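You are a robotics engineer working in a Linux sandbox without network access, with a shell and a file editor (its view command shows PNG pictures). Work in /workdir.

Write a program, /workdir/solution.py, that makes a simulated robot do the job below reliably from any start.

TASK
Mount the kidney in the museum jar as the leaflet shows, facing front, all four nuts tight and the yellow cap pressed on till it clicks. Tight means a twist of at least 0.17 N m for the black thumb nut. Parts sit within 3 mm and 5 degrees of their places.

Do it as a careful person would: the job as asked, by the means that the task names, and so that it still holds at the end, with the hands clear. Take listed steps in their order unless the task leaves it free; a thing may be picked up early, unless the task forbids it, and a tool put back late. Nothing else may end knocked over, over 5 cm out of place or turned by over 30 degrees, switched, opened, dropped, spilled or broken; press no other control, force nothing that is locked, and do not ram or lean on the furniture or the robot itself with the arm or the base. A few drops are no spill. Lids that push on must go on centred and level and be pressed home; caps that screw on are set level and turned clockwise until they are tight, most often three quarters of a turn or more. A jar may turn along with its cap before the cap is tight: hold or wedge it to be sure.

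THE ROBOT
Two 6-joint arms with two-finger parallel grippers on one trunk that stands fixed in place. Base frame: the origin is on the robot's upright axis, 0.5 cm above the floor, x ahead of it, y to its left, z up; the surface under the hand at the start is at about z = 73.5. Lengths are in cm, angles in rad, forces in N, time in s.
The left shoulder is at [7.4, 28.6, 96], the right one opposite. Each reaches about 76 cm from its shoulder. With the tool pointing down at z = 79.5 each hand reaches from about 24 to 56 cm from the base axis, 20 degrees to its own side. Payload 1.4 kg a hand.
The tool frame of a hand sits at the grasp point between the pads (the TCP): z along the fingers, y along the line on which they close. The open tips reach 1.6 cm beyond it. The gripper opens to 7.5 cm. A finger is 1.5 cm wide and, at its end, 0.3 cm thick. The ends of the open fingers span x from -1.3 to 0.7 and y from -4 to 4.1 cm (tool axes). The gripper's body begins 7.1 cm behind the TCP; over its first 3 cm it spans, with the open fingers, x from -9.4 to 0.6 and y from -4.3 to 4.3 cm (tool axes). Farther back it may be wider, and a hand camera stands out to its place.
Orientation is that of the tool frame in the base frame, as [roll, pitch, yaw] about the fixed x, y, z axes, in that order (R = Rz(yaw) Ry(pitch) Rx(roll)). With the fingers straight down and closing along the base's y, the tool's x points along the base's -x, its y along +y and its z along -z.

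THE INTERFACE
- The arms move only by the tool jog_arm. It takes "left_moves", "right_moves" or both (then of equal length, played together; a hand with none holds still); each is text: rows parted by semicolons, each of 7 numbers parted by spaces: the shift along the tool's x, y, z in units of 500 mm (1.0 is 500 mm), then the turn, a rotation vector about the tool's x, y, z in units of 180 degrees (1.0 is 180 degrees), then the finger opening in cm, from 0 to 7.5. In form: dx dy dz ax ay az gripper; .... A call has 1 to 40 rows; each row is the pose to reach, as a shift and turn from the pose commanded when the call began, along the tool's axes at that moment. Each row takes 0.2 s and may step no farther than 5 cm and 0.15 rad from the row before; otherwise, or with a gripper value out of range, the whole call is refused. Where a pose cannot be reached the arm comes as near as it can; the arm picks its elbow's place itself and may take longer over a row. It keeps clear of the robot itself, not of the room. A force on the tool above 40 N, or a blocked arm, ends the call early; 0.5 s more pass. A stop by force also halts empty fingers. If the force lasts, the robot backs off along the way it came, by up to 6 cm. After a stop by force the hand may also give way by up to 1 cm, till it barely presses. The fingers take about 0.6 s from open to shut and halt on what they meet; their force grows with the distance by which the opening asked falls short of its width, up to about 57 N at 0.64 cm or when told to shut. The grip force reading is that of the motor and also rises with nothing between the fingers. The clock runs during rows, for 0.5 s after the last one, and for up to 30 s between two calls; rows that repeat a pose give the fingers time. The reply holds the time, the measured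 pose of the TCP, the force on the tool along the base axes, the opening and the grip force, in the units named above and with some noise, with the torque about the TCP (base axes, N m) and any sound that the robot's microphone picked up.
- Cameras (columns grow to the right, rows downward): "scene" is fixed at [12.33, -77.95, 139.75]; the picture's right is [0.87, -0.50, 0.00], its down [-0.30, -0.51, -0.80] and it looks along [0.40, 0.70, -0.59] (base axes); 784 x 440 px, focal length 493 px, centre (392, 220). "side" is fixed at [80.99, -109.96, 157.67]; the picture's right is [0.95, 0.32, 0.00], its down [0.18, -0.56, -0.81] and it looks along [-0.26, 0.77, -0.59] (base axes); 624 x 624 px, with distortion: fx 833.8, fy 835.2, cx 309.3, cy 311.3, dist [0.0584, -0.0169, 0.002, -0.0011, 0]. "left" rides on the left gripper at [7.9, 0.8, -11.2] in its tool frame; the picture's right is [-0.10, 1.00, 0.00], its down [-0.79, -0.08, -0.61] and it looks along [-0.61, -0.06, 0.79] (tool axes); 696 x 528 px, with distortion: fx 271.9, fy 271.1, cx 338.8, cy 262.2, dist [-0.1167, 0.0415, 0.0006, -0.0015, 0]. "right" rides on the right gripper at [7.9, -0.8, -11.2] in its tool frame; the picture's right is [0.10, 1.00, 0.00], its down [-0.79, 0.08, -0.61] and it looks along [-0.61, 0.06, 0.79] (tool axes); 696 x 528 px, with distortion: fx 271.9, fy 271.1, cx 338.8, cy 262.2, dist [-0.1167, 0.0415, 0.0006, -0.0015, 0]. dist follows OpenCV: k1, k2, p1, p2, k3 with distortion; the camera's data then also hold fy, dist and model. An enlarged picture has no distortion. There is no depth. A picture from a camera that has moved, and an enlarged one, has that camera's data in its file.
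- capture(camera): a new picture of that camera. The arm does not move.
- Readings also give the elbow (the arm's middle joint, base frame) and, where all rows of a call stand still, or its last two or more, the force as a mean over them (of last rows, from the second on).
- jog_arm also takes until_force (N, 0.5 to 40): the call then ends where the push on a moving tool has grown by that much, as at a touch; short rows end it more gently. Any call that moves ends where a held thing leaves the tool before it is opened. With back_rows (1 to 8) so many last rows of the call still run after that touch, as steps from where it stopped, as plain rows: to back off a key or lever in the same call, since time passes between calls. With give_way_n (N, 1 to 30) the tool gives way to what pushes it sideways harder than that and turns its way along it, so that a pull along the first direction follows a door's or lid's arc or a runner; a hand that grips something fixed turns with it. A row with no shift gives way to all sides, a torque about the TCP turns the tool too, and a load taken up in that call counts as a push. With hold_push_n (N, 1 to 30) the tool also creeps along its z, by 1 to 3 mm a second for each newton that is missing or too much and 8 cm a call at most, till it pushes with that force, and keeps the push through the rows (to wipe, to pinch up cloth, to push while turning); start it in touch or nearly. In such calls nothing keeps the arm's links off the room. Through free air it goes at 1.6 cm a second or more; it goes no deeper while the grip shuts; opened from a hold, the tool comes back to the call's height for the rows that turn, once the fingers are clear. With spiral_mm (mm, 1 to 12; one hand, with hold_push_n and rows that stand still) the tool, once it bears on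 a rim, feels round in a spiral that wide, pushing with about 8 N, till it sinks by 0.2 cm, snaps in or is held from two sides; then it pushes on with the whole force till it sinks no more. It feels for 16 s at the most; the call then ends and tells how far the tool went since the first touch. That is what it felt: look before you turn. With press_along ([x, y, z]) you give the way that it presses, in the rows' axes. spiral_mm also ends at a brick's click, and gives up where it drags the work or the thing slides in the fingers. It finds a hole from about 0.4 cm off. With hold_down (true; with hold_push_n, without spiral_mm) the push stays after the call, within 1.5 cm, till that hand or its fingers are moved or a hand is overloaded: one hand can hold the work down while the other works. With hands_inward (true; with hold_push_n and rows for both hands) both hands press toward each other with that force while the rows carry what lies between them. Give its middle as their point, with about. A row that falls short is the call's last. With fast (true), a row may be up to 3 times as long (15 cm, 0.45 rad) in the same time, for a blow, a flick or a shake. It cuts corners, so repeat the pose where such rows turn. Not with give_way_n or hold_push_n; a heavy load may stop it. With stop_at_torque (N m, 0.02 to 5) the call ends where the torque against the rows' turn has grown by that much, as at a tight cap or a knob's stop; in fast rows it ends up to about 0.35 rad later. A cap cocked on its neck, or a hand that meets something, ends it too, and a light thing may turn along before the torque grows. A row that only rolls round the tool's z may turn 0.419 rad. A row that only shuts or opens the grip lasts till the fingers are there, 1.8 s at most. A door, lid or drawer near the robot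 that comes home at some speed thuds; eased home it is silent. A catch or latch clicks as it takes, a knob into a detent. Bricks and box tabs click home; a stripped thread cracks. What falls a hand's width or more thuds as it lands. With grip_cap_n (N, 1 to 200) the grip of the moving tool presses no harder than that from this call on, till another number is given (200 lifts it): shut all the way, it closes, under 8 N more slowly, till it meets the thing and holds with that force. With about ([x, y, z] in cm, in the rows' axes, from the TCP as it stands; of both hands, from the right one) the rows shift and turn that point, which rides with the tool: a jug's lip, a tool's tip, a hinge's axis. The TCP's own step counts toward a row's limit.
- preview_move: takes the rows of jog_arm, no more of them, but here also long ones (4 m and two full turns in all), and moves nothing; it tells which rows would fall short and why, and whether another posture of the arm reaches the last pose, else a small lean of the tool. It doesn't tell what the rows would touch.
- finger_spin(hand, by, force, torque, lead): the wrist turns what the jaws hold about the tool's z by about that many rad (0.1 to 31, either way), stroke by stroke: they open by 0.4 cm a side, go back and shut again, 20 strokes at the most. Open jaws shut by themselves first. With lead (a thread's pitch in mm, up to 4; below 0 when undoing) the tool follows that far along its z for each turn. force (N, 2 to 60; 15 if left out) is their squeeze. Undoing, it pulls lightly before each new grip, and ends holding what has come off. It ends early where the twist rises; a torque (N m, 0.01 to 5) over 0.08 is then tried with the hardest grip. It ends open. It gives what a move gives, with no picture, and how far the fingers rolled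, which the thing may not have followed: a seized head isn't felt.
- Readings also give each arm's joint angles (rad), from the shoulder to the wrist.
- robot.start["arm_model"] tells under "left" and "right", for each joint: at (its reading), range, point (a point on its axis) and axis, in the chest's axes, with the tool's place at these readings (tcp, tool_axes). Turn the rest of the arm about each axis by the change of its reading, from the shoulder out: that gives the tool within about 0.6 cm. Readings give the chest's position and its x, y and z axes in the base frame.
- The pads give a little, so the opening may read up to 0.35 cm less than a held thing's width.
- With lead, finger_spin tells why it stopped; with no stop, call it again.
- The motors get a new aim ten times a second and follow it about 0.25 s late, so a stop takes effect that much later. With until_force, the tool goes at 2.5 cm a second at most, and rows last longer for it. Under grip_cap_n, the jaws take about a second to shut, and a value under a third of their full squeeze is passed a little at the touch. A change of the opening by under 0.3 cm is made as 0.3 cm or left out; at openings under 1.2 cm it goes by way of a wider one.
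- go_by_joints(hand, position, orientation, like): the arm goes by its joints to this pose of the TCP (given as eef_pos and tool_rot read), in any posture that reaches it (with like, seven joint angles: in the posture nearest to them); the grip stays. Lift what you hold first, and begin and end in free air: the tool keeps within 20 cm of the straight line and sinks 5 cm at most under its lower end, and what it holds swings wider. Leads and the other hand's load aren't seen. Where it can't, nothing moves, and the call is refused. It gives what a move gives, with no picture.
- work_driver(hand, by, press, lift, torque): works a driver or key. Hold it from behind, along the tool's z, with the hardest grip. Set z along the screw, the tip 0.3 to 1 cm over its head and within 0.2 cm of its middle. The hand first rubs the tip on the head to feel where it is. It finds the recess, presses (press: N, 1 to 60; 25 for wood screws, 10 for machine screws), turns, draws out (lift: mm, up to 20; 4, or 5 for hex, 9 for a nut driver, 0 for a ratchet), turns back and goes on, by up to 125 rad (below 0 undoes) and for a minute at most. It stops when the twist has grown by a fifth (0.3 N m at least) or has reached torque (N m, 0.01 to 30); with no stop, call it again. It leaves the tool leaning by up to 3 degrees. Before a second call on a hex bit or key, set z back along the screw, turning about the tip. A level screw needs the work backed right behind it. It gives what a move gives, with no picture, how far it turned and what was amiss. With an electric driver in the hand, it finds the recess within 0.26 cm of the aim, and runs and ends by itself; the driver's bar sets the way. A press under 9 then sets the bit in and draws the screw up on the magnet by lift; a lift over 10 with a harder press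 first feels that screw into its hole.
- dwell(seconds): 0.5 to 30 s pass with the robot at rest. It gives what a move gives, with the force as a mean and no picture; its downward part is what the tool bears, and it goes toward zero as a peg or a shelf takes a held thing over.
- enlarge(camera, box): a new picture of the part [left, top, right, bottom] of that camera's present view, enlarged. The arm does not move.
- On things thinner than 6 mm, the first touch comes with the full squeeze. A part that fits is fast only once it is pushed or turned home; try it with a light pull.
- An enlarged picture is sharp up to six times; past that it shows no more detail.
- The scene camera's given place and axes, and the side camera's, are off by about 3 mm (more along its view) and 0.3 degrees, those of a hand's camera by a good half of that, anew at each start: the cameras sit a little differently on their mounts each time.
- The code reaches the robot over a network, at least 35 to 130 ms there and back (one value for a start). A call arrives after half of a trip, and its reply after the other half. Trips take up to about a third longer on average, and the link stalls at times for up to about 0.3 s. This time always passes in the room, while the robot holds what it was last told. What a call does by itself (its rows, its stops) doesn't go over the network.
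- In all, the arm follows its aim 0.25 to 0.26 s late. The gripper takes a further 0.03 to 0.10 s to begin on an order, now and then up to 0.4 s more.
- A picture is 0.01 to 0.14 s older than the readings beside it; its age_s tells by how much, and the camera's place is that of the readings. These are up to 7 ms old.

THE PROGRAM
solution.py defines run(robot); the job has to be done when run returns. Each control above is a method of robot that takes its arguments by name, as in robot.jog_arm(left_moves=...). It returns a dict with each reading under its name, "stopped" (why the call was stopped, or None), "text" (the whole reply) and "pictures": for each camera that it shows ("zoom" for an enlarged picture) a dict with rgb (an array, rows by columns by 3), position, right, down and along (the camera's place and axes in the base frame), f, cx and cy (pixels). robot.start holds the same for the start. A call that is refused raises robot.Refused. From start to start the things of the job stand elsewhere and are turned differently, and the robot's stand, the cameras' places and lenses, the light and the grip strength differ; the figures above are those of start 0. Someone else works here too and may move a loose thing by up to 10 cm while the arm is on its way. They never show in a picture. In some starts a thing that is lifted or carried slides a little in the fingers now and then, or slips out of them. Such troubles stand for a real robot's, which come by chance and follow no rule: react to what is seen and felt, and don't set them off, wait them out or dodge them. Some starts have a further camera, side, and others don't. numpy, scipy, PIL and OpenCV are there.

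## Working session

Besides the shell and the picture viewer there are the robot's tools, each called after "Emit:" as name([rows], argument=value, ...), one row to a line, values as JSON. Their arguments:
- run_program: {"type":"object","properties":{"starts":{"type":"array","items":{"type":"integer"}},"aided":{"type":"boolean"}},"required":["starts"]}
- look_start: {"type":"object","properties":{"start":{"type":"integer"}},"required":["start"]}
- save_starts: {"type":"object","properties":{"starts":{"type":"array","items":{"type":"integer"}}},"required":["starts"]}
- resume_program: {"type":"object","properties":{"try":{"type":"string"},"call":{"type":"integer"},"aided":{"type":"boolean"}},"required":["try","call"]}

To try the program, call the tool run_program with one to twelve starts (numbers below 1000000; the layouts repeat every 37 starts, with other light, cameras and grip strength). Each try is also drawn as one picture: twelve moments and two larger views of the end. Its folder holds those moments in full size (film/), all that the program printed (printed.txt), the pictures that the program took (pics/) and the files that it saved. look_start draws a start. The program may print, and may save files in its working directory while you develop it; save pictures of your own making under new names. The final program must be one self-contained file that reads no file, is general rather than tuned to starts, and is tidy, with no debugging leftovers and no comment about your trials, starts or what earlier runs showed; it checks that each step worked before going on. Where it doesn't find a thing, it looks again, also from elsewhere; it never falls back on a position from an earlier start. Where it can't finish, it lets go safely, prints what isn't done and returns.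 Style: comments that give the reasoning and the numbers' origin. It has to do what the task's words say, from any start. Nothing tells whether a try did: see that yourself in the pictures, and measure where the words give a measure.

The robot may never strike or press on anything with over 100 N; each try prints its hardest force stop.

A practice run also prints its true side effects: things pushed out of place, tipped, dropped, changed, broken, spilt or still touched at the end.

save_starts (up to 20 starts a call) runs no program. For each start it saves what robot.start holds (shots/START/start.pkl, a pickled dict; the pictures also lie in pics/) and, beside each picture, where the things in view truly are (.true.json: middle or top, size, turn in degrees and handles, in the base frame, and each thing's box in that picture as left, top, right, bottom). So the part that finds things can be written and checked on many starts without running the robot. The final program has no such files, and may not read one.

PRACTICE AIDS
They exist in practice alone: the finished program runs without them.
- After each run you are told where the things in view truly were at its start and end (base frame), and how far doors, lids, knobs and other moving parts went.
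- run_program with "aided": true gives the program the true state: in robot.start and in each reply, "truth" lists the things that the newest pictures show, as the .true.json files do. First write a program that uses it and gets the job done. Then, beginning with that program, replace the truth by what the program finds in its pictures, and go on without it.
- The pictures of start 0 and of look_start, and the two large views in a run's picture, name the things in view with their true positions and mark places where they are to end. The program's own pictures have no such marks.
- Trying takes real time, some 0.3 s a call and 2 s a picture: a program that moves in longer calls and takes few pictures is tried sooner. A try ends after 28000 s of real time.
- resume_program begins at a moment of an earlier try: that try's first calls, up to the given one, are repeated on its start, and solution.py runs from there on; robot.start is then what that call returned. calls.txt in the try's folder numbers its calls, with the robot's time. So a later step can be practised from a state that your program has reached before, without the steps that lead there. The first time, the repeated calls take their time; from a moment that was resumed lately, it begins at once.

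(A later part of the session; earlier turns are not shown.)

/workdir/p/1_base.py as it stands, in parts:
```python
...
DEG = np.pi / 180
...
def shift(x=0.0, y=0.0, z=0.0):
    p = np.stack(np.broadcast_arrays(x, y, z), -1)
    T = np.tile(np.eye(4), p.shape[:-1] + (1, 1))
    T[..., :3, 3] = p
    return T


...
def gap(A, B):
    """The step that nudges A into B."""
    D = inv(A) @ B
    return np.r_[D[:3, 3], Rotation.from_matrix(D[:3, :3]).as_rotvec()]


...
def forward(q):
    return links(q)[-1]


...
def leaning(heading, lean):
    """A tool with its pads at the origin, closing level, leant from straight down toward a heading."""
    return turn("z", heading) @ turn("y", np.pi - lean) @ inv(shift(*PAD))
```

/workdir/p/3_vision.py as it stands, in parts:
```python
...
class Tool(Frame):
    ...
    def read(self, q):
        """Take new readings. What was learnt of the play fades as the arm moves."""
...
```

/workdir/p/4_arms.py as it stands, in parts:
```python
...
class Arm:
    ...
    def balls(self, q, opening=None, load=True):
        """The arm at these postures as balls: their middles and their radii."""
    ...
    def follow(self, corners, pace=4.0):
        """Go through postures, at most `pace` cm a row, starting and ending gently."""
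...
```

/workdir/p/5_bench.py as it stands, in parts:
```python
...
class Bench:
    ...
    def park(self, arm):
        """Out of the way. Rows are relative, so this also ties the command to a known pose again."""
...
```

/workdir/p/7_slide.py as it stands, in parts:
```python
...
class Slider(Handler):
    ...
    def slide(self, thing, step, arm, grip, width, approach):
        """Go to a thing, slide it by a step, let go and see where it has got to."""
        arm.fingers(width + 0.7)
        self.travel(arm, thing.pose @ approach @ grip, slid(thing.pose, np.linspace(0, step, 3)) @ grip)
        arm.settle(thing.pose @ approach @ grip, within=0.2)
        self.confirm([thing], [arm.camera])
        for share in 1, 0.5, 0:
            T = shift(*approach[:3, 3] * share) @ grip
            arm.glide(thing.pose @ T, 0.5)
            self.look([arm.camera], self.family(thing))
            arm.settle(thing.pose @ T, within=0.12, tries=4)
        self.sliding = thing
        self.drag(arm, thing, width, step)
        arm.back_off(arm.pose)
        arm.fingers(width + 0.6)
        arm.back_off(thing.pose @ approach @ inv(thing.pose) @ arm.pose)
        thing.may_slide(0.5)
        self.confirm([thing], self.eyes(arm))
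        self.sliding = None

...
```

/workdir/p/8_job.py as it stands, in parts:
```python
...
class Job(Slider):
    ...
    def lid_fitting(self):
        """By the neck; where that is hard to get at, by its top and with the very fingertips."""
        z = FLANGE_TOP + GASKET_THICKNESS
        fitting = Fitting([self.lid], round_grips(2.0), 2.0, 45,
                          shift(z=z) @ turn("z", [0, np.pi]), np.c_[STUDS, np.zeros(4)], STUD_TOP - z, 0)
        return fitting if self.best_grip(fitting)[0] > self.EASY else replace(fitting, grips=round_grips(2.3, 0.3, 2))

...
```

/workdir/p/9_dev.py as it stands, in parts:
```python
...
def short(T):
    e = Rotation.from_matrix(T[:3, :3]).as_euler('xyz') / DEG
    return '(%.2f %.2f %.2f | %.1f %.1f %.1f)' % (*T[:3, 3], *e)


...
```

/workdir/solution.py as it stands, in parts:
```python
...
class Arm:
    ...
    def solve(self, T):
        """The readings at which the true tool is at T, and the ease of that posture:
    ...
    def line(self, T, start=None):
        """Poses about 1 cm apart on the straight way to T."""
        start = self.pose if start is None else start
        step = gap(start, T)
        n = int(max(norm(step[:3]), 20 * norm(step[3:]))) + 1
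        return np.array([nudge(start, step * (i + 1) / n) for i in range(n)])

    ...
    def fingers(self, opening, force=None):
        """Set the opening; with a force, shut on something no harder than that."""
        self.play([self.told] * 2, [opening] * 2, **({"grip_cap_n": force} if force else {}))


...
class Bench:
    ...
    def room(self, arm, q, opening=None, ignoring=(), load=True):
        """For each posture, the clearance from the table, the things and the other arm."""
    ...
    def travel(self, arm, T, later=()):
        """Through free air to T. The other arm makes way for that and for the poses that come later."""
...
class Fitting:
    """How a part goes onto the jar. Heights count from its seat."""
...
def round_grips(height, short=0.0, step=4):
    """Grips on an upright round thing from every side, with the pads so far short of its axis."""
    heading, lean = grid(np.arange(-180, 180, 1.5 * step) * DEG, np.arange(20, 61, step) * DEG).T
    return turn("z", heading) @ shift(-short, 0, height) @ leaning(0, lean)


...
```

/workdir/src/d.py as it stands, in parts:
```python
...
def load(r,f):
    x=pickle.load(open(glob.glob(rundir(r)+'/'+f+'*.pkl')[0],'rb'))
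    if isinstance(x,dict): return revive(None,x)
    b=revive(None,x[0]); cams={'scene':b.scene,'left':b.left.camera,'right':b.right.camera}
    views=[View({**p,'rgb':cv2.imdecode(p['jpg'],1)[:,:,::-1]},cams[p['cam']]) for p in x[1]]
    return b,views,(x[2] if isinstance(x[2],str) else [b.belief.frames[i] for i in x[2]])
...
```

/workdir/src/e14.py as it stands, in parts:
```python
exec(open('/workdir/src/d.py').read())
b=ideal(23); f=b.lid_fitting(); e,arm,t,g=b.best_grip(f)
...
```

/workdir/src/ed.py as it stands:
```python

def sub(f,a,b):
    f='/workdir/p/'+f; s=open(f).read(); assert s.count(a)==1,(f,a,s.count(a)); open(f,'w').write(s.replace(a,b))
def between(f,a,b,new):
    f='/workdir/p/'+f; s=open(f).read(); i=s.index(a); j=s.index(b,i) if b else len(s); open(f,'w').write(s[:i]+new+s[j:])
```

View /workdir/v/m.jpg

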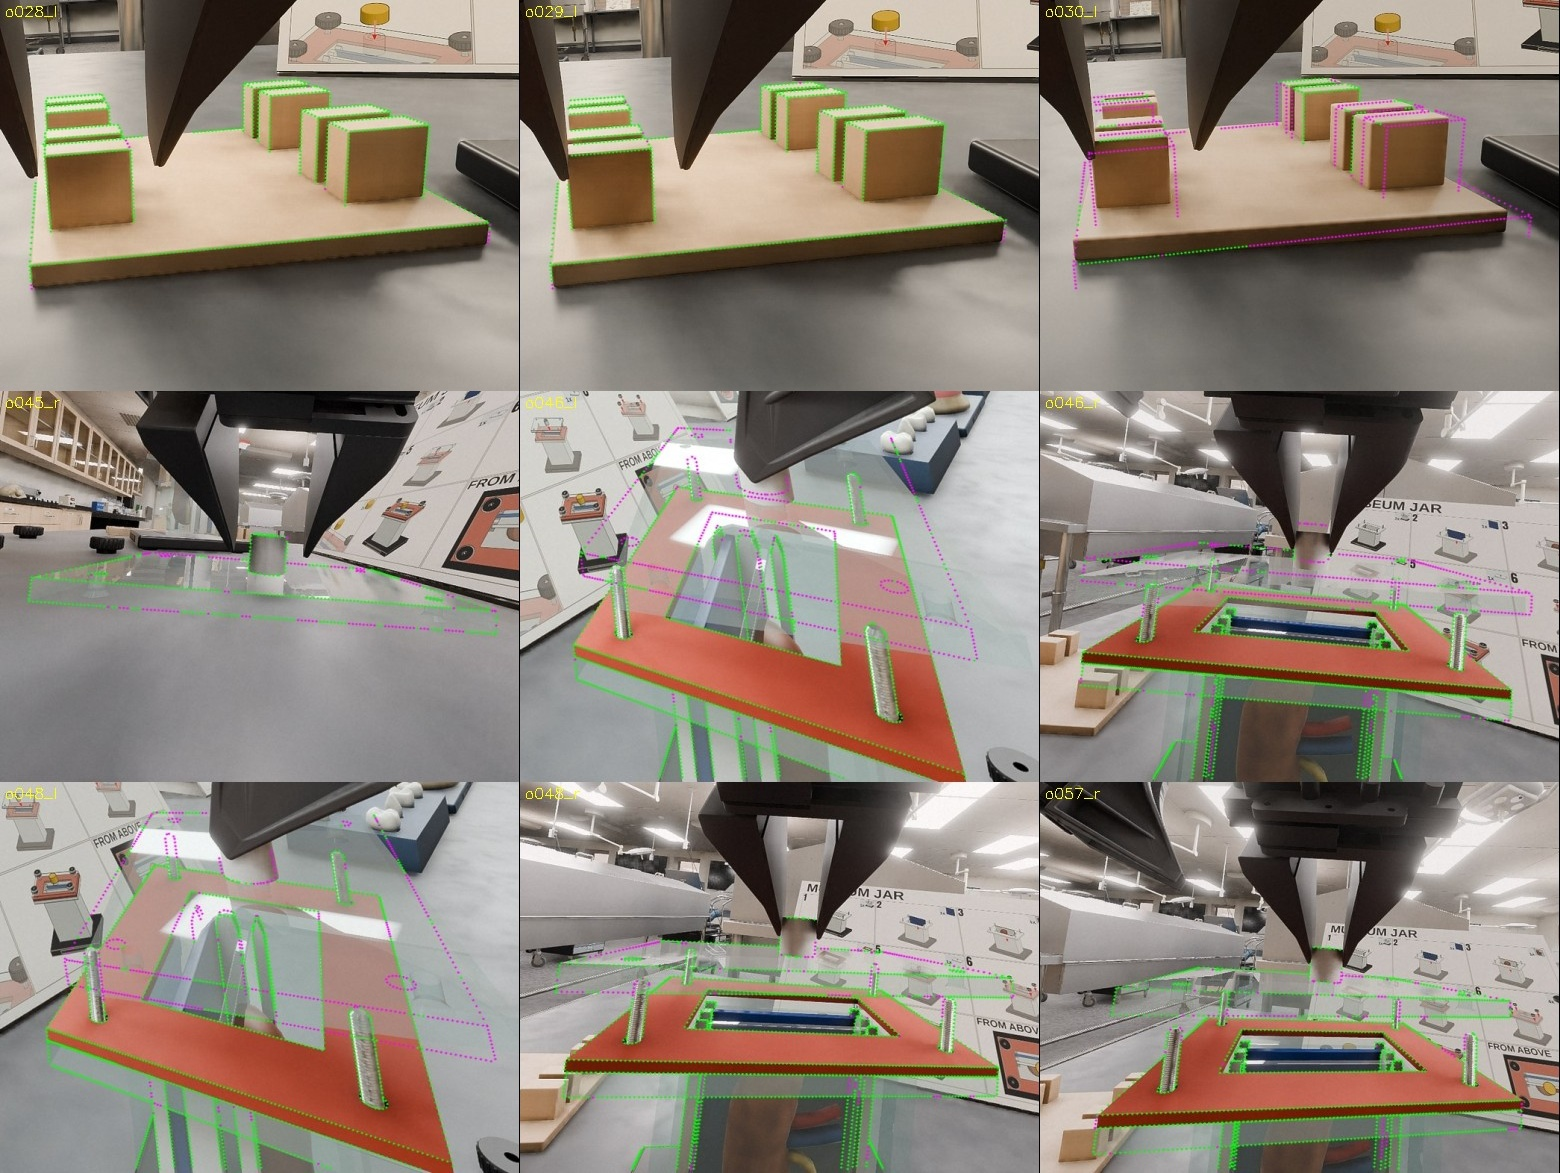

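```bash
cd /workdir && python3 - <<'E'
import sys; sys.path.insert(0,'/workdir/src')
from ed import *
sub('7_slide.py','''        arm.fingers(width + 0.7)
        self.travel(''','''        way_in = arm.solve(arm.line(thing.pose @ grip, thing.pose @ approach @ grip))[0]
        arm.fingers(max(width + 1.5, width + 0.7, key=lambda opening: self.room(arm, way_in, opening).min()))
        self.travel(''')
sub('8_job.py','Fitting([self.lid], round_grips(2.0), 2.0','Fitting([self.lid], round_grips(1.9), 2.0')
E
cat mk; ./mk; tail -5 solution.py; grep -c "^def run" solution.py
```

```text
#!/bin/bash
cat /workdir/p/[1-9]*.py $1 > /workdir/solution.py
    for name, step in list(b.steps())[first:last + 1]:
        if not b.attempt(step): print('FAILED', name); break
    else: checkpoint(b, '%02d' % (last + 1))
    return b

1
```

Emit:
run_program(starts=[70,72,73,45,51,38])

```text
start 70: the program ran to its end; ended at 1992 s after 1353 calls; force stops 0; side effects: none; picture: runs/043_start70/film.png
truly, at the start (base frame, cm): blue backing plate middle [61.5, 0.9, 81.4], turned -116.0 degrees; kidney mount middle [55.1, 4.0, 81.3], turned -116.0 degrees; red fibre gasket middle [40.4, 13.0, 76.6], turned -103.0 degrees; clear jar lid middle [49.8, -50.0, 76.4], turned 48.0 degrees; black thumb nut middle [31.3, -30.0, 75.7], turned 47.0 degrees; black thumb nut middle [29.7, -35.7, 75.7], turned -35.0 degrees; black thumb nut middle [39.4, -31.7, 75.7], turned -7.0 degrees; black thumb nut middle [52.2, -33.5, 75.7], turned -2.0 degrees; yellow filler cap middle [37.7, -46.9, 75.8], turned 109.0 degrees; museum jar middle [49.8, -16.8, 83.3], turned -100.0 degrees; gasket rest middle [40.4, 13.0, 75.7], turned -103.0 degrees
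truly, at the end (base frame, cm): blue backing plate middle [51.0, -17.0, 82.8], turned -88.0 degrees; kidney mount middle [48.5, -17.0, 82.8], turned -88.0 degrees; red fibre gasket middle [49.1, -17.0, 89.2], turned -88.0 degrees; clear jar lid middle [49.1, -17.0, 90.8], turned 92.0 degrees; black thumb nut middle [53.2, -23.6, 90.9], turned 91.0 degrees; black thumb nut middle [52.7, -10.0, 90.9], turned -99.0 degrees; black thumb nut middle [45.4, -23.9, 90.9], turned -73.0 degrees; black thumb nut middle [44.9, -10.3, 90.9], turned -35.0 degrees; yellow filler cap middle [49.1, -17.0, 91.7], turned 117.0 degrees; museum jar middle [49.0, -16.9, 83.3], turned -88.0 degrees; gasket rest middle [40.4, 13.0, 75.7], turned -103.0 degrees
Mishap: I don't see the blue plate where it should be
Mishap: I don't see the nut where it should be
Mishap: I don't see the nut where it should be
The kidney is mounted and the jar is closed.

start 72: the program ran to its end; ended at 1493 s after 992 calls; force stops 0; side effects: none; picture: runs/043_start72/film.png
truly, at the start (base frame, cm): blue backing plate middle [70.0, 36.7, 79.7], turned -64.0 degrees; kidney mount middle [63.7, 33.6, 79.7], turned -64.0 degrees; red fibre gasket middle [47.0, 37.7, 74.9], turned -66.0 degrees; clear jar lid middle [64.1, -17.4, 74.7], turned 84.0 degrees; black thumb nut middle [37.7, -3.4, 74.0], turned 20.0 degrees; black thumb nut middle [43.2, -2.0, 74.0], turned -28.0 degrees; black thumb nut middle [42.8, 6.5, 74.0], turned 13.0 degrees; black thumb nut middle [46.7, -13.6, 74.0], turned -24.0 degrees; yellow filler cap middle [44.9, -27.2, 74.1], turned -36.0 degrees; gasket rest middle [47.0, 37.7, 74.0], turned -66.0 degrees; museum jar middle [57.3, 10.4,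 81.7], turned -87.0 degrees; molar tooth middle [66.1, -48.6, 76.6], turned -87.0 degrees
truly, at the end (base frame, cm): blue backing plate middle [59.2, 10.4, 81.1], turned -87.0 degrees; kidney mount middle [56.6, 10.3, 81.1], turned -87.0 degrees; red fibre gasket middle [57.3, 10.3, 87.5], turned -87.0 degrees; clear jar lid middle [57.3, 10.3, 89.1], turned 93.0 degrees; black thumb nut middle [37.7, -3.4, 74.0], turned 20.0 degrees; black thumb nut middle [53.6, 3.4, 89.2], turned -110.0 degrees; black thumb nut middle [61.4, 3.7, 89.7], turned -134.0 degrees; black thumb nut middle [60.8, 17.3, 89.2], turned -32.0 degrees; yellow filler cap middle [44.9, -27.2, 74.1], turned -36.0 degrees; gasket rest middle [47.0, 37.7, 74.0], turned -66.0 degrees
Mishap: the right arm stopped in row 2 (right hand): the held thing left the tool; the commanded pose is now the measured one
Mishap: I don't see the nut where it should be
Mishap: I don't see the nut where it should be
Mishap: I don't see the nut where it should be
Mishap: I don't see the nut where it should be
Not done: nut 3 on and tight; nut 4 on and tight; the cap pressed on; clearing the hands

start 73: the program ran to its end; ended at 1878 s after 1249 calls; force stops 0; side effects: none; picture: runs/043_start73/film.png
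truly, at the start (base frame, cm): blue backing plate middle [70.4, 21.0, 79.5], turned -112.0 degrees; kidney mount middle [63.8, 23.6, 79.5], turned -112.0 degrees; red fibre gasket middle [43.6, 31.1, 74.7], turned -127.0 degrees; clear jar lid middle [54.6, -20.6, 74.5], turned 76.0 degrees; black thumb nut middle [40.4, 0.3, 73.8], turned 7.0 degrees; black thumb nut middle [43.5, -25.7, 73.8], turned -130.0 degrees; black thumb nut middle [38.2, -7.0, 73.8], turned -42.0 degrees; black thumb nut middle [44.0, -15.1, 73.8], turned -101.0 degrees; yellow filler cap middle [37.4, -33.6, 73.9], turned 112.0 degrees; museum jar middle [53.6, 3.4, 81.4], turned -95.0 degrees; gasket rest middle [43.6, 31.1, 73.8], turned -127.0 degrees; plate holder middle [67.0, 22.4, 74.8], turned -112.0 degrees
truly, at the end (base frame, cm): blue backing plate middle [55.6, 3.1, 80.9], turned -96.0 degrees; kidney mount middle [53.0, 3.5, 80.9], turned -96.0 degrees; red fibre gasket middle [53.6, 3.4, 87.3], turned 84.0 degrees; clear jar lid middle [53.7, 3.4, 88.9], turned 84.0 degrees; black thumb nut middle [50.4, 10.5, 89.0], turned -73.0 degrees; black thumb nut middle [49.1, -3.0, 89.0], turned -123.0 degrees; black thumb nut middle [56.8, -3.8, 89.0], turned -80.0 degrees; black thumb nut middle [58.2, 9.8, 89.0], turned -81.0 degrees; yellow filler cap middle [53.7, 3.4, 89.8], turned 125.0 degrees; gasket rest middle [43.6, 31.1, 73.8], turned -127.0 degrees; molar tooth middle [54.1, -56.2, 76.4], turned -95.0 degrees; incisor tooth middle [53.6, -61.9, 76.7], turned -95.0 degrees; canine tooth middle [60.7, -56.7, 76.9], turned -95.0 degrees; premolar tooth middle [53.1, -67.7, 76.5], turned -95.0 degrees
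Mishap: the left arm stopped in row 6 (left hand): the held thing left the tool; the commanded pose is now the measured one
The kidney is mounted and the jar is closed.

start 45: the program ran to its end; ended at 863 s after 762 calls; force stops 1, the hardest at 44 N; side effects: none; picture: runs/043_start45/film.png
truly, at the start (base frame, cm): blue backing plate middle [78.3, 15.1, 79.9], turned -123.0 degrees; kidney mount middle [72.4, 18.9, 79.9], turned -123.0 degrees; red fibre gasket middle [53.7, 22.7, 75.1], turned -71.0 degrees; clear jar lid middle [66.0, -27.1, 74.9], turned 146.0 degrees; black thumb nut middle [47.2, -15.0, 74.2], turned 40.0 degrees; black thumb nut middle [45.0, -22.9, 74.2], turned -2.0 degrees; black thumb nut middle [50.8, -21.3, 74.2], turned -1.0 degrees; black thumb nut middle [46.1, -27.2, 74.2], turned -1.0 degrees; yellow filler cap middle [51.2, -47.4, 74.3], turned -131.0 degrees; gasket rest middle [53.7, 22.7, 74.2], turned -71.0 degrees; museum jar middle [58.9, -3.7, 81.8], turned -88.0 degrees
truly, at the end (base frame, cm): blue backing plate middle [60.8, -3.7, 81.3], turned -88.0 degrees; kidney mount middle [58.3, -3.6, 81.3], turned -88.0 degrees; red fibre gasket middle [58.9, -3.8, 87.7], turned -88.0 degrees; clear jar lid middle [58.9, -3.6, 89.3], turned 92.0 degrees; black thumb nut middle [47.2, -15.0, 74.2], turned 40.0 degrees; black thumb nut middle [45.0, -22.9, 74.2], turned -2.0 degrees; black thumb nut middle [50.8, -21.3, 74.2], turned -1.0 degrees; black thumb nut middle [46.1, -27.2, 74.2], turned -1.0 degrees; yellow filler cap middle [51.2, -47.4, 74.3], turned -131.0 degrees; gasket rest middle [53.7, 22.7, 74.2], turned -71.0 degrees
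Mishap: the left arm stopped in row 21 (left hand): the force on the tool passed its limit at 44 N (the readings are from after the stop); the commanded pose is now the measured one
Mishap: the fingers shut to 0.00 cm on the nut
Mishap: the fingers shut to 0.00 cm on the nut
Mishap: the fingers shut to 0.00 cm on the nut
Mishap: the fingers shut to 0.00 cm on the nut
Not done: nut 1 on and tight; nut 2 on and tight; nut 3 on and tight; nut 4 on and tight; the cap pressed on; clearing the hands

start 51: the program ran to its end; ended at 1994 s after 1292 calls; force stops 0; side effects: none; picture: runs/043_start51/film.png
truly, at the start (base frame, cm): blue backing plate middle [69.9, 15.8, 81.0], turned -103.0 degrees; kidney mount middle [63.0, 17.4, 81.0], turned -103.0 degrees; red fibre gasket middle [51.5, 26.3, 76.2], turned -115.0 degrees; clear jar lid middle [65.5, -34.3, 76.0], turned -104.0 degrees; black thumb nut middle [45.0, -3.0, 75.3], turned -33.0 degrees; black thumb nut middle [34.5, -21.7, 75.3], turned -77.0 degrees; black thumb nut middle [39.9, -3.6, 75.3], turned -16.0 degrees; black thumb nut middle [36.7, -14.6, 75.3], turned -13.0 degrees; yellow filler cap middle [43.3, -32.5, 75.4], turned 107.0 degrees; museum jar middle [56.5, -1.3, 83.0], turned -102.0 degrees; gasket rest middle [51.5, 26.3, 75.3], turned -115.0 degrees
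truly, at the end (base frame, cm): blue backing plate middle [57.0, -1.4, 82.4], turned -85.0 degrees; kidney mount middle [54.4, -1.7, 82.4], turned -85.0 degrees; red fibre gasket middle [55.0, -1.6, 88.8], turned 95.0 degrees; clear jar lid middle [55.1, -1.7, 90.4], turned -85.0 degrees; black thumb nut middle [50.6, 4.8, 90.5], turned -157.0 degrees; black thumb nut middle [58.4, 5.5, 90.5], turned -62.0 degrees; black thumb nut middle [59.5, -8.1, 90.5], turned -60.0 degrees; black thumb nut middle [51.7, -8.7, 90.5], turned -53.0 degrees; yellow filler cap middle [55.1, -1.7, 91.3], turned 116.0 degrees; molar tooth middle [49.7, -60.5, 77.9], turned -102.0 degrees; gasket rest middle [51.5, 26.3, 75.3], turned -115.0 degrees; incisor tooth middle [48.5, -66.2, 78.2], turned -102.0 degrees; canine tooth middle [56.2, -61.9, 78.5], turned -102.0 degrees; premolar tooth middle [47.3, -71.9, 78.1], turned -102.0 degrees
The kidney is mounted and the jar is closed.

start 38: the program ran to its end; ended at 646 s after 608 calls; force stops 0; side effects: none; picture: runs/043_start38/film.png
truly, at the start (base frame, cm): blue backing plate middle [60.4, 19.0, 80.6], turned -66.0 degrees; kidney mount middle [53.9, 16.1, 80.5], turned -66.0 degrees; red fibre gasket middle [38.1, 20.3, 75.8], turned -87.0 degrees; clear jar lid middle [65.1, -30.7, 75.6], turned 169.0 degrees; black thumb nut middle [34.9, -16.2, 74.9], turned 149.0 degrees; black thumb nut middle [40.0, -24.8, 74.9], turned -8.0 degrees; black thumb nut middle [47.5, -26.7, 74.9], turned -2.0 degrees; black thumb nut middle [43.7, -30.6, 74.9], turned -1.0 degrees; yellow filler cap middle [51.1, -34.7, 75.0], turned 16.0 degrees; gasket rest middle [38.1, 20.3, 74.9], turned -87.0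 degrees; museum jar middle [53.6, -7.4, 82.5], turned -79.0 degrees; plate holder middle [57.1, 17.5, 75.9], turned -66.0 degrees
truly, at the end (base frame, cm): blue backing plate middle [55.5, -7.1, 82.0], turned -79.0 degrees; kidney mount middle [53.1, -7.5, 82.0], turned -79.0 degrees; red fibre gasket middle [53.6, -7.4, 88.4], turned -79.0 degrees; clear jar lid middle [53.7, -7.3, 90.0], turned -79.0 degrees; black thumb nut middle [34.9, -16.2, 74.9], turned 149.0 degrees; black thumb nut middle [40.0, -24.8, 74.9], turned -8.0 degrees; black thumb nut middle [47.5, -26.7, 74.9], turned -2.0 degrees; black thumb nut middle [43.7, -30.6, 74.9], turned -1.0 degrees; yellow filler cap middle [51.1, -34.7, 75.0], turned 16.0 degrees; gasket rest middle [38.1, 20.3, 74.9], turned -87.0 degrees
Mishap: the fingers shut to 0.00 cm on the nut
Mishap: the fingers shut to 0.00 cm on the nut
Mishap: the fingers shut to 0.00 cm on the nut
Mishap: the fingers shut to 0.00 cm on the nut
Mishap: the fingers shut to 0.00 cm on the nut
Not done: nut 1 on and tight; nut 2 on and tight; nut 3 on and tight; nut 4 on and tight; the cap pressed on; clearing the hands
```

```bash
cd /workdir; for r in 38 45; do sed 's/  */ /g' runs/043_start$r/log.txt | grep -E "guess.*nut|o00[6-9]|o010" | cut -c1-190;  sed 's/  */ /g' runs/043_start$r/log.txt | grep -B5 -A2 -m2 TROUBLE | cut -c1-190; echo; done; sed -n 140,270p p/5_bench.py
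```

```text
[28 47s] guess 1.9s nut r(47 -26) r(35 -16) r(40 -24) r(43 -30) l(47 -26) l(40 -24) l(35 -15)
[32 51s] o006 0.6s l:0.87 r:0.89 s:0.93 nut (47.61 -26.68 -0.00 | -0.0 0.0 -180.0) d0.47
[32 52s] guess 1.6s nut r(35 -16) r(40 -24) r(43 -30) l(40 -24) l(35 -15) l(43 -30) s(35 -16)
[36 56s] o007 0.2s l:0.89 r:0.84 s:0.95 nut (34.93 -16.14 -0.00 | -0.0 0.0 180.0) d0.23
[36 57s] guess 1.3s nut r(40 -24) r(43 -30) l(40 -24) l(43 -30) s(40 -25) s(44 -31) l(47 -25)
[40 61s] o008 0.3s l:0.88 r:0.85 s:0.95 nut (40.10 -24.73 -0.00 | -0.0 0.0 -180.0) d0.41
[40 63s] guess 1.3s nut r(43 -30) l(43 -30) s(44 -31) l(47 -25) l(40 -23) l(34 -15) r(34 12)
[44 66s] o009 0.4s l:0.87 r:0.89 s:0.93 nut (43.75 -30.49 -0.00 | -0.0 0.0 180.0) d0.27
[50 73s] o010 0.2s l:0.82/0.95/0.67 holder (57.14 17.58 -0.00 | 0.0 -0.0 -66.1) d0.04; blue p (-0.01 3.62 0.78 | 0.1 0.0 -0.3) d0.02; kidney (-0.01 -2.39 0.78 | 1.6 0.0 -0.1) d0.01
[313 375s] o035 0.1s l:0.84 nut (34.86 -16.21 0.00 | 0.0 0.0 -180.0) d0.02
[314 377s] < jog_arm None ["left hand out of reach, approached as far as the arm can: row 13 (row 13: the arm would meet the robot's body; short by 0.6 cm and 0.0 rad)"]
[324 381s] o036 0.2s l:0.02 nut (34.86 -16.21 0.00 | 0.0 0.0 -180.0) d0.00
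[327 384s] o037 0.7s l:0.02 s:0.96 nut (34.86 -16.23 0.00 | -0.0 -0.0 180.0) d0.02
[328 386s] < jog_arm None ["left hand out of reach, approached as far as the arm can: row 23 (row 23: the arm would meet the robot's body; short by 0.5 cm and 0.0 rad)"]
[337 391s] TROUBLE the fingers shut to 0.00 cm on the nut
[339 394s] < jog_arm None ['left hand out of reach, approached as far as the arm can: row 14 (row 14: joint 4 at its end (1 is at the shoulder); short by 3.0 cm and 0.017 rad)']
[344 398s] o038 0.4s l:0.91 r:0.92 s:0.89 holder (56.93 17.42 -0.00 | -0.0 -0.0 -65.9) d0.22
--
[364 411s] o043 0.2s l:0.87 r:0.84 s:0.94 nut (40.00 -24.86 -0.00 | -0.0 0.0 180.0) d0.00
[368 414s] o044 0.2s l:0.87 r:0.88 s:0.94 nut (43.64 -30.64 -0.00 | -0.0 0.0 180.0) d0.01
[368 415s] grip left 3.315111749187615 (0.68 0.00 1.73 | 180.0 40.0 0.0)
[381 424s] o045 0.1s l:0.86 nut (34.83 -16.23 0.00 | -0.0 0.0 180.0) d0.03
[392 430s] o046 0.1s l:0.80 nut (34.79 -16.25 0.00 | -0.0 -0.0 180.0) d0.05
[402 436s] TROUBLE the fingers shut to 0.00 cm on the nut
[410 442s] o047 0.4s l:0.90 r:0.91 s:0.89 holder (56.84 17.41 -0.00 | -0.0 -0.0 -65.9) d0.01
[414 447s] o048 1.4s l:0.78/0.91/0.85 r:0.80/0.83/0.76 s:0.68/0.84/0.70 jar (53.55 -7.45 0.00 | 0.0 0.0 -79.3) d0.00; gasket (-0.01 -0.05 14.00 | -0.0 0.0 0.0) d0.00; lid (-0.01 0.09 14.41 |

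[27 48s] guess 1.9s nut l(51 -20) s(51 -20) l(47 -14) r(51 -21) s(47 -14) r(47 -15) l(45 -22)
[31 52s] o006 0.5s l:0.88 r:0.90 s:0.90 nut (51.15 -21.45 -0.00 | 0.0 0.0 -180.0) d0.86
[31 54s] guess 2.3s nut l(47 -14) s(47 -14) r(47 -15) l(45 -22) l(46 -26) r(45 -22) r(46 -27)
[35 58s] o007 0.4s l:0.87 r:0.90 s:0.90 nut (47.48 -15.11 0.00 | 0.0 0.0 -180.0) d0.88
[35 60s] guess 2.1s nut l(45 -22) l(46 -26) r(45 -22) r(46 -27) s(50 -20) l(50 -20) l(56 22)
[38 63s] o008 0.2s l:0.85 r:0.90 nut (45.26 -23.03 -0.00 | 0.0 0.0 180.0) d0.98
[38 65s] guess 1.9s nut l(46 -26) r(46 -27) s(50 -20) l(50 -20) s(47 -13) l(56 22) r(57 22)
[41 69s] o009 0.2s l:0.86 r:0.89 nut (46.45 -27.30 -0.00 | 0.0 0.0 180.0) d0.64
[46 81s] o010 0.2s l:0.85/0.89/0.70 holder (75.38 16.98 -0.00 | 0.0 0.0 -122.5) d0.20; blue p (-0.01 3.63 0.78 | 0.2 -0.0 -0.1) d0.01; kidney (-0.01 -2.37 0.78 | 1.7 0.0 -0.0) d0.00
[484 525s] < jog_arm None ['left hand out of reach, approached as far as the arm can: row 29 (row 29: joint 4 at its end (1 is at the shoulder); short by 0.8 cm and 0.017 rad)']
[495 532s] o056 0.0s nut (47.80 -14.66 0.00 | 0.0 0.0 180.0) d0.00
[497 533s] o057 0.1s s:0.90 nut (47.80 -14.66 0.00 | 0.0 0.0 -180.0) d0.00
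[498 536s] < jog_arm None ['left hand out of reach, approached as far as the arm can: row 24 (row 24: joint 4 at its end (1 is at the shoulder); short by 1.5 cm and 0.035 rad)']
[499 538s] < jog_arm stopped in row 21 (left hand): the force on the tool passed its limit at 44 N (the readings are from after the stop); the commanded pose is now the measured one ['stops 
[499 538s] TROUBLE the left arm stopped in row 21 (left hand): the force on the tool passed its limit at 44 N (the readings are from after the stop); the commanded pose is now the measured o
[500 539s] < dwell None ['stops so far: 1, the hardest at 44 N']
[501 540s] < jog_arm None ['stops so far: 1, the hardest at 44 N']
--
[561 583s] < jog_arm None ['stops so far: 1, the hardest at 44 N']
[562 583s] < jog_arm None ['stops so far: 1, the hardest at 44 N']
[563 584s] < jog_arm None ['stops so far: 1, the hardest at 44 N']
[564 584s] < jog_arm None ['stops so far: 1, the hardest at 44 N']
[565 585s] < jog_arm None ['stops so far: 1, the hardest at 44 N']
[565 585s] TROUBLE the fingers shut to 0.00 cm on the nut
[566 586s] < dwell None ['stops so far: 1, the hardest at 44 N']
[567 588s] < jog_arm None ['stops so far: 1, the hardest at 44 N']

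        T = shift(31, 42 * arm.outward, 105) @ leaning(25 * DEG * arm.outward, 35 * DEG)
        return inverse(inv(SHOULDERS[arm.side]) @ T)[0]

    def park(self, arm):
        """Out of the way. Rows are relative, so this also ties the command to a known pose again."""
        q = self.parking(arm)
        if np.abs(q - arm.told).max() > 1e-6:
            way = self.route(arm, q)
            if not way:
                raise Trouble(f"there is no clear way for the {arm.side} arm")
            arm.follow(way)
            T = SHOULDERS[arm.side] @ forward(q)
            self.on_reply(self.robot.go_by_joints(hand=arm.side, position=T[:3, 3].tolist(),
                                                  orientation=Rotation.from_matrix(T[:3, :3]).as_euler("xyz").tolist()))
            arm.told, arm.trim = q, np.zeros(6)

    # -- Looking ------------------------------------------------------------

    def watch(self, arm, points, across=None, later=(), slope=35 * DEG):
        """Bring an arm's camera to see these points from near by, down at about that slope, and if it
        can be, square to the direction `across`. It keeps clear of the other arm's later poses."""
        middle, size = points.mean(0), norm(np.ptp(points, axis=0))
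        nearest = max(21, 1.4 * size)
        heading, dip, distance, skew = grid(np.arange(-130, 131, 10) * DEG, np.arange(12, 76, 9) * DEG,
                                            nearest + np.array([0, 4, 9, 15, 23]), np.array([-28, 0, 28]) * DEG).T
        sight = np.c_[np.cos(heading) * np.cos(dip), np.sin(heading) * np.cos(dip), -np.sin(dip)]
        eyes = middle - sight * distance[:, None]
        # The part of the picture that the hand leaves free lies round 10 degrees over the tool's z.
        T = shift(*eyes.T) @ turn("z", heading + skew) @ turn("y", 100 * DEG + dip) @ shift(*-arm.camera.value[:3, 3])
        q, ease = arm.solve(T)
        merit = -distance / 20 - 1.5 * abs(dip - slope) - 0.5 * abs(skew) - 0.2 * np.abs(q - arm.q).max(1)
        if across is not None:
            merit -= 2.5 * (unit(sight[:, :2]) @ unit(across[:2])) ** 2
        other = self.other(arm)
        taken = np.vstack([other.q, *(other.solve(T)[0] for T in later)])
        best, seen = None, 0
        arm.tool.placed = arm.shoulder.placed = False
        for i in sorted(np.flatnonzero(ease > 0.8), key=lambda i: -merit[i]):
            if seen > 60 or best and best[0] > merit[i]:
                break
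            if self.apart(arm, q[i], taken) > 2.5 and self.room(arm, q[i]) > 3:
                seen += 1
                worth = merit[i] - 3 * self.belief.hidden(eyes[i], points + 0.3 * unit(eyes[i] - points)).mean()
                best = max(best, (worth, i)) if best else (worth, i)
        arm.tool.placed = arm.shoulder.placed = True
        way = best and self.route(arm, q[best[1]])
        if way:
            arm.follow(way)
        return bool(way)

    def look(self, cameras, things, points=None):
        """Picture some things with each camera that sees them, and fit them. Returns the fits."""
        self.on_reply(self.robot.dwell(seconds=0.5))
        things = [t for t in things if t.tracked]
        if points is None:
            points = np.vstack([apply(t.pose, t.shape.points) for t in things])
        views = [c.look(points, 0.6 + 2 * max(self.belief.doubt(t, c) for t in things))
                 for c in cameras if c.sees(points + unit(c.pose[:3, 3] - points)).mean() > 0.15]
        return self.belief.observe(views, things)

    def confirm(self, wanted, cameras, points=None):
        """Make sure that things are about where they were believed to be. What stands on the
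        table may have been nudged: if in doubt, look again more widely and with all cameras."""
        things = list(dict.fromkeys(t for thing in wanted for t in self.group(thing)))
        for chosen, nudged in (cameras, 0.04), ([self.left.camera, self.right.camera, self.scene], 0.5):
            saved = self.belief.save()
            for thing in things:
                if thing.parent is self.table:
                    thing.may_slide(nudged)
            fits = self.look(chosen, things, points)
            missing = [thing.name for thing in wanted if not found(fits[thing])]
            if not missing:
                return
            self.belief.restore(saved)
        raise Trouble(f"I don't see the {missing[0]} where it should be")

    def lay(self, thing, place, yaw):
        """Suppose that a thing stands on the table about there, as it does at the start."""
        height = REST_HEIGHT if thing is self.gasket else 0
        thing.put(self.table, shift(*place[:2], height) @ turn("z", yaw), on_table(5, 0 if thing.round else 0.12))

    def find(self, thing, views):
        """Follow up the likely places in wide views with enlarged ones, till the thing's outline fits."""
        places = guesses(views, thing.name, self.table, self.jar.pose[:2, 3] if self.jar.known else (55, 8))
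        tried = []
        for camera, place, yaw in places:
            taken = [t for t in self.things if t.known
                     and box_distance(apply(inv(t.pose), [place]), t.shape.boxes) < 0.8 * thing.shape.boxes[0][1, 1]]
            if taken or any(norm(place - p) < 2 and abs(yaw - y) < 0.3 for p, y in tried) or len(tried) == 5:
                continue
            tried.append((place, yaw))
            saved = self.belief.save()
            self.lay(thing, place, yaw)
            self.belief.sight(thing, camera, place, 0.8)
            for view in views:
                same = [p for c, p, _ in places if c is view.camera is not camera
                        and norm((p - thing.pose[:3, 3])[:2]) < 3 * self.belief.doubt(thing, c)]
                if same:
                    self.belief.sight(thing, view.camera, same[0], 0.8)
            if found(self.look([view.camera for view in views], self.family(thing))[thing]):
                if thing is self.gasket and not self.rest.known:
                    self.rest.put(self.table, shift(z=-REST_HEIGHT) @ thing.value, np.zeros(6))
                return True
            self.belief.restore(saved)
        return False

    def survey(self, things):
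        """From above, with all cameras, check that things are where they were, and find those that
        aren't; if need be, look again from other places."""
        free = [arm for arm in self.arms if not arm.held]
        cameras, unchecked = [arm.camera for arm in free] + [self.scene], [t for t in things if t.known]
        for x, y, z, inward, lean in (31, 25, 110, 10, 27), (44, 24, 101, -5, 35), (40, 38, 103, 30, 35):
            for arm in free:
                T = shift(x, y * arm.outward, z) @ leaning(-inward * DEG * arm.outward, lean * DEG)
                if len(free) == 2 or self.apart(arm, arm.solve(T)[0], self.other(arm).q) > 3:
                    self.travel(arm, T)
            while unchecked:
                thing = unchecked.pop(0)
                thing.may_slide(0.4)
                thing.placed = found(self.look(cameras, self.family(thing))[thing])
            if not all(thing.known for thing in things):
                self.on_reply(self.robot.dwell(seconds=0.5))
                views = [c.look(grid((30, 50, 80), (-52, 0, 48), [self.table.pose[2, 3]])) for c in cameras]
                for thing in things:
                    if not thing.known:
                        self.find(thing, views)
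            if all(thing.known for thing in things):
                return
        raise Trouble("I can't find the " + " or the ".join(t.name for t in things if not t.known))
```

```bash
cd /workdir && for r in 38 45 70 72 73 51; do echo $r; grep -h "  < " runs/043_start$r/log.txt | grep -v "None \['stops so far" | cut -c1-230 | head -8; done; grep -h "out of reach" runs/04[012]*/log.txt | cut -c1-230 | head; cat > /tmp/a.py <<'E'
exec(open('/workdir/src/d.py').read())
for r,fs in (('043.38',['cp_05','cp_07','cp_08','s035','s036','s045','s046']),('043.45',['cp_05','cp_07','cp_08','s056'])):
    for f in fs:
        b=load(r,f); b=b[0] if isinstance(b,tuple) else b
        print(r,f)
        for a in b.arms: print('   ',a.side[0],a.q,a.told-a.q,a.trim,short(a.pose))
E
python3 /tmp/a.py
```

```text
38
[302 369s]   < jog_arm None ["left hand out of reach, approached as far as the arm can: row 10 (row 10: the arm would meet the robot's body; short by 3.2 cm and 0.0 rad)"]
[305 371s]   < jog_arm None ["left hand out of reach, approached as far as the arm can: row 1 (row 1: the arm would meet the robot's body; short by 2.2 cm and 0.105 rad)"]
[314 377s]   < jog_arm None ["left hand out of reach, approached as far as the arm can: row 13 (row 13: the arm would meet the robot's body; short by 0.6 cm and 0.0 rad)"]
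[328 386s]   < jog_arm None ["left hand out of reach, approached as far as the arm can: row 23 (row 23: the arm would meet the robot's body; short by 0.5 cm and 0.0 rad)"]
[339 394s]   < jog_arm None ['left hand out of reach, approached as far as the arm can: row 14 (row 14: joint 4 at its end (1 is at the shoulder); short by 3.0 cm and 0.017 rad)']
45
[470 514s]   < jog_arm None ["left hand out of reach, approached as far as the arm can: row 19 (row 19: the arm would meet the robot's body; short by 1.5 cm and 0.017 rad)"]
[471 517s]   < jog_arm None ["left hand out of reach, approached as far as the arm can: row 22 (row 22: the arm would meet the robot's body; short by 0.4 cm and 0.0 rad)"]
[484 525s]   < jog_arm None ['left hand out of reach, approached as far as the arm can: row 29 (row 29: joint 4 at its end (1 is at the shoulder); short by 0.8 cm and 0.017 rad)']
[498 536s]   < jog_arm None ['left hand out of reach, approached as far as the arm can: row 24 (row 24: joint 4 at its end (1 is at the shoulder); short by 1.5 cm and 0.035 rad)']
[499 538s]   < jog_arm stopped in row 21 (left hand): the force on the tool passed its limit at 44 N (the readings are from after the stop); the commanded pose is now the measured one ['stops so far: 1, the hardest at 44 N', 'stop
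70
[805 1166s]   < jog_arm stopped in row 6 (right hand): the held thing left the tool; the commanded pose is now the measured one ['stopped in row 6 (right hand): the held thing left the tool; the commanded pose is now the measured 
[1344 2365s]   < jog_arm None ['heard: snap']
72
[809 1396s]   < jog_arm stopped in row 2 (right hand): the held thing left the tool; the commanded pose is now the measured one ['stopped in row 2 (right hand): the held thing left the tool; the commanded pose is now the measured 
73
[302 344s]   < jog_arm stopped in row 6 (left hand): the held thing left the tool; the commanded pose is now the measured one ['stopped in row 6 (left hand): the held thing left the tool; the commanded pose is now the measured one
[1244 2150s]   < jog_arm None ['heard: snap']
51
[1283 2553s]   < jog_arm None ['heard: snap']
043.38 cp_05
    l [-0.48  0.84 -0.39  0.15 -0.82  0.47] [-0.   -0.01 -0.01  0.   -0.   -0.  ] [ 0.   -0.01 -0.01 -0.02 -0.01 -0.  ] (54.29 -8.15 93.68 | 177.3 67.1 97.4)
    r [ 0.56 -0.02  0.26  0.67 -0.57  0.72] [ 0.01 -0.   -0.    0.   -0.01  0.01] [0. 0. 0. 0. 0. 0.] (41.75 -15.87 102.22 | -179.4 49.7 162.2)
043.38 cp_07
    l [-0.59  0.85 -0.62  0.74 -0.54  0.61] [ 0.   -0.01 -0.01  0.   -0.   -0.  ] [ 0.   -0.   -0.01 -0.01 -0.   -0.  ] (49.55 -7.52 93.12 | 179.4 45.3 100.3)
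    r [ 0.16 -0.3   0.56  0.32  0.5  -0.24] [ 0.   -0.    0.01 -0.01  0.   -0.01] [0. 0. 0. 0. 0. 0.] (40.70 -17.60 104.12 | 179.9 58.9 -140.9)
043.38 cp_08
    l [-1.01  0.24  0.01  0.52  0.67 -0.53] [-0.   -0.    0.01 -0.01  0.   -0.  ] [0. 0. 0. 0. 0. 0.] (37.76 -5.20 104.12 | -179.8 58.8 170.0)
    r [ 0.3   0.7  -0.54  0.91  0.63 -0.82] [ 0. -0. -0.  0.  0. -0.] [ 0.   -0.01 -0.01 -0.01  0.01 -0.  ] (54.13 -7.65 96.03 | -177.6 40.9 -103.7)
043.38 s035
    l [-1.16  0.63  0.07  0.58  0.61 -1.05] [ 0.03  0.44 -0.59  0.2  -0.02  0.06] [ 0.    0.05 -0.05  0.08 -0.02  0.05] (29.24 -8.92 83.37 | 178.7 39.3 178.0)
    r [ 0.3   0.7  -0.54  0.91  0.63 -0.82] [ 0. -0. -0.  0.  0. -0.] [ 0.   -0.01 -0.01 -0.01  0.01 -0.  ] (54.13 -7.65 96.03 | -177.6 40.9 -103.7)
043.38 s036
    l [-1.19  0.51  0.27  0.53  0.61 -1.06] [ 0.05  0.61 -0.76  0.18 -0.02  0.08] [ 0.    0.05 -0.05  0.08 -0.02  0.05] (26.77 -5.65 83.23 | 177.8 38.8 176.8)
    r [ 0.3   0.7  -0.54  0.91  0.63 -0.82] [ 0. -0. -0.  0.  0. -0.] [ 0.   -0.01 -0.01 -0.01  0.01 -0.  ] (54.14 -7.65 96.03 | -177.6 40.9 -103.7)
043.38 s045
    l [-1.06  0.89 -0.27  0.68  0.61 -1.04] [-0.07  0.18 -0.25  0.11 -0.02 -0.02] [ 0.    0.05 -0.05  0.08 -0.02 -0.02] (35.79 -10.84 80.44 | 177.1 39.2 -177.3)
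    r [ 0.16 -0.24 -0.07  1.35  0.08  0.04] [-0.  0.  0. -0. -0.  0.] [ 0.   -0.01 -0.01 -0.01  0.01 -0.  ] (30.70 -24.78 111.59 | 179.2 29.0 -169.6)
043.38 s046
    l [-1.06  0.94 -0.24  0.58  0.61 -1.03] [-0.08  0.18 -0.25  0.12 -0.02 -0.03] [ 0.    0.05 -0.05  0.08 -0.02 -0.03] (35.89 -10.90 77.35 | 177.4 39.1 -177.3)
    r [ 0.16 -0.24 -0.07  1.35  0.08  0.04] [-0.  0.  0. -0. -0.  0.] [ 0.   -0.01 -0.01 -0.01  0.01 -0.  ] (30.71 -24.78 111.59 | 179.2 29.0 -169.6)
043.45 cp_05
    l [-0.02  1.23 -0.69  0.17 -0.38  0.35] [ 0.   -0.01 -0.    0.   -0.01  0.  ] [ 0.   -0.   -0.01 -0.   -0.    0.  ] (71.70 24.09 77.66 | -179.9 48.5 148.8)
    r [ 0.52  0.41 -0.13  0.65 -0.58  0.67] [-0.    0.01 -0.01 -0.01  0.   -0.  ] [0. 0. 0. 0. 0. 0.] (51.62 -10.98 99.57 | -179.5 50.0 161.9)
043.45 cp_07
    l [-0.45  0.94 -0.74  0.74 -0.79  0.85] [-0.    0.   -0.01  0.01 -0.   -0.  ] [ 0.   -0.   -0.01 -0.   -0.    0.  ] (55.29 -2.82 92.92 | 179.1 53.0 90.9)
    r [ 0.4  -0.17  0.47  0.26  0.13 -0.03] [ 0.    0.01  0.   -0.01  0.   -0.  ] [0. 0. 0. 0. 0. 0.] (42.87 -11.96 104.79 | -179.5 59.1 -150.0)
043.45 cp_08
    l [-0.17  0.6  -0.43  0.42 -0.6   0.4 ] [-0.    0.01 -0.    0.   -0.01  0.01] [0. 0. 0. 0. 0. 0.] (62.89 13.17 102.47 | 179.4 59.4 128.7)
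    r [ 0.56  0.83 -0.65  0.67 -0.5   0.59] [ 0.   -0.01 -0.    0.   -0.   -0.  ] [ 0.   -0.01 -0.01 -0.02 -0.01 -0.  ] (59.47 -2.83 95.44 | 177.5 50.0 167.8)
043.45 s056
    l [ 0.17 -0.23  1.14  0.52 -0.59  0.44] [-1.16  1.46 -1.75 -0.28  1.35 -1.3 ] [ 0.    0.05 -0.05 -0.08  0.08 -0.05] (22.39 24.90 83.47 | -150.2 17.7 167.4)
    r [ 0.56  0.83 -0.65  0.68 -0.5   0.59] [ 0.   -0.01 -0.    0.   -0.   -0.  ] [ 0.   -0.01 -0.01 -0.02 -0.01 -0.  ] (59.47 -2.83 95.45 | 177.5 50.0 167.8)
```

```bash
cd /workdir && cat > t5.py <<'E'
def run(robot):
    b=Job(robot); rng=np.random.default_rng(0); out=[]
    for arm in b.arms: b.park(arm)
    arm=b.right
    # the left arm far out of the way
    b.left.follow(np.array([1.2,-0.2,0.3,0.8,0,0]))
    while len(out)<400:
        y,z,h,l=rng.uniform([-48,75,-100,10],[22,125,100,75])
        T=shift(np.arange(42,8,-1.0),y,z)@leaning(h*DEG,l*DEG)
        q,e=arm.solve(T); ok=np.flatnonzero(e>0.3)
        if len(ok)<6: continue
        ok=ok[:np.argmax(np.r_[np.diff(ok),2]>1)+1]; q=q[ok]
        if arm.balls(q[-1],7.5)[0][:-6,0].min()>17: continue
        steps=np.array([gap(forward(arm.told),T) for T in forward(q)])
        rows=np.c_[steps[:,:3]/50,steps[:,3:]/np.pi,np.full(len(q),4.0)]
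        try: r=robot.preview_move(right_moves="; ".join(" ".join(f"{v:.6f}" for v in row) for row in rows))
        except robot.Refused as e: print(e); continue
        out.append((q,r['text']))
        if len(out)<5: print(y,z,h,l,len(q),r['text'][:700])
    pickle.dump(out,open('prev.pkl','wb'))
E
./mk t5.py
```

```text
(no output)
```

Emit:
run_program(starts=[0], aided=true)

```text
start 0: the program ran to its end; ended at 35 s after 405 calls; force stops 0; side effects: none; picture: runs/044_start0/film.png
truly, at the start (base frame, cm): blue backing plate middle [73.2, 9.0, 79.9], turned -118.0 degrees; kidney mount middle [67.0, 12.3, 79.9], turned -118.0 degrees; red fibre gasket middle [43.6, 21.0, 75.1], turned -111.0 degrees; clear jar lid middle [54.9, -39.5, 74.9], turned 77.0 degrees; black thumb nut middle [39.3, -16.7, 74.2], turned 158.0 degrees; black thumb nut middle [35.1, -21.5, 74.2], turned 26.0 degrees; black thumb nut middle [45.5, -19.0, 74.2], turned -27.0 degrees; black thumb nut middle [44.5, -24.4, 74.2], turned 146.0 degrees; yellow filler cap middle [35.7, -38.6, 74.3], turned -18.0 degrees; museum jar middle [50.3, -6.7, 81.8], turned -96.0 degrees; gasket rest middle [43.6, 21.0, 74.2], turned -111.0 degrees
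truly, at the end (base frame, cm): blue backing plate middle [73.2, 9.0, 79.9], turned -118.0 degrees; kidney mount middle [67.0, 12.3, 79.9], turned -118.0 degrees; red fibre gasket middle [43.6, 21.0, 75.1], turned -111.0 degrees; clear jar lid middle [54.9, -39.5, 74.9], turned 77.0 degrees; black thumb nut middle [39.3, -16.7, 74.2], turned 158.0 degrees; black thumb nut middle [35.1, -21.5, 74.2], turned 26.0 degrees; black thumb nut middle [45.5, -19.0, 74.2], turned -27.0 degrees; black thumb nut middle [44.5, -24.4, 74.2], turned 146.0 degrees; yellow filler cap middle [35.7, -38.6, 74.3], turned -18.0 degrees; molar tooth middle [49.9, -66.3, 76.8], turned -96.0 degrees
12.018299361129856 76.67927876527322 45.931089285988804 21.417615339166336 34 right hand would fall short: row 17, 18, 19, 20, 21, 22, 23, 24, 25, 26, 27, 28, 29, 30, 31, 32, 33, 34 (row 17: the arm would meet the robot's body; short by 0.4 cm and 0.0 rad; no clear posture reaches the last pose from here)
-46.01762301981759 81.2141638249782 34.124882938726074 52.06731825232625 20 every row is in reach
-4.923042196312231 94.18387771309418 99.44198715784219 73.75429702045496 34 every row is in reach
-0.012061086351373262 107.52296381339082 37.68934611418803 35.27989255864175 34 every row is in reach
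```

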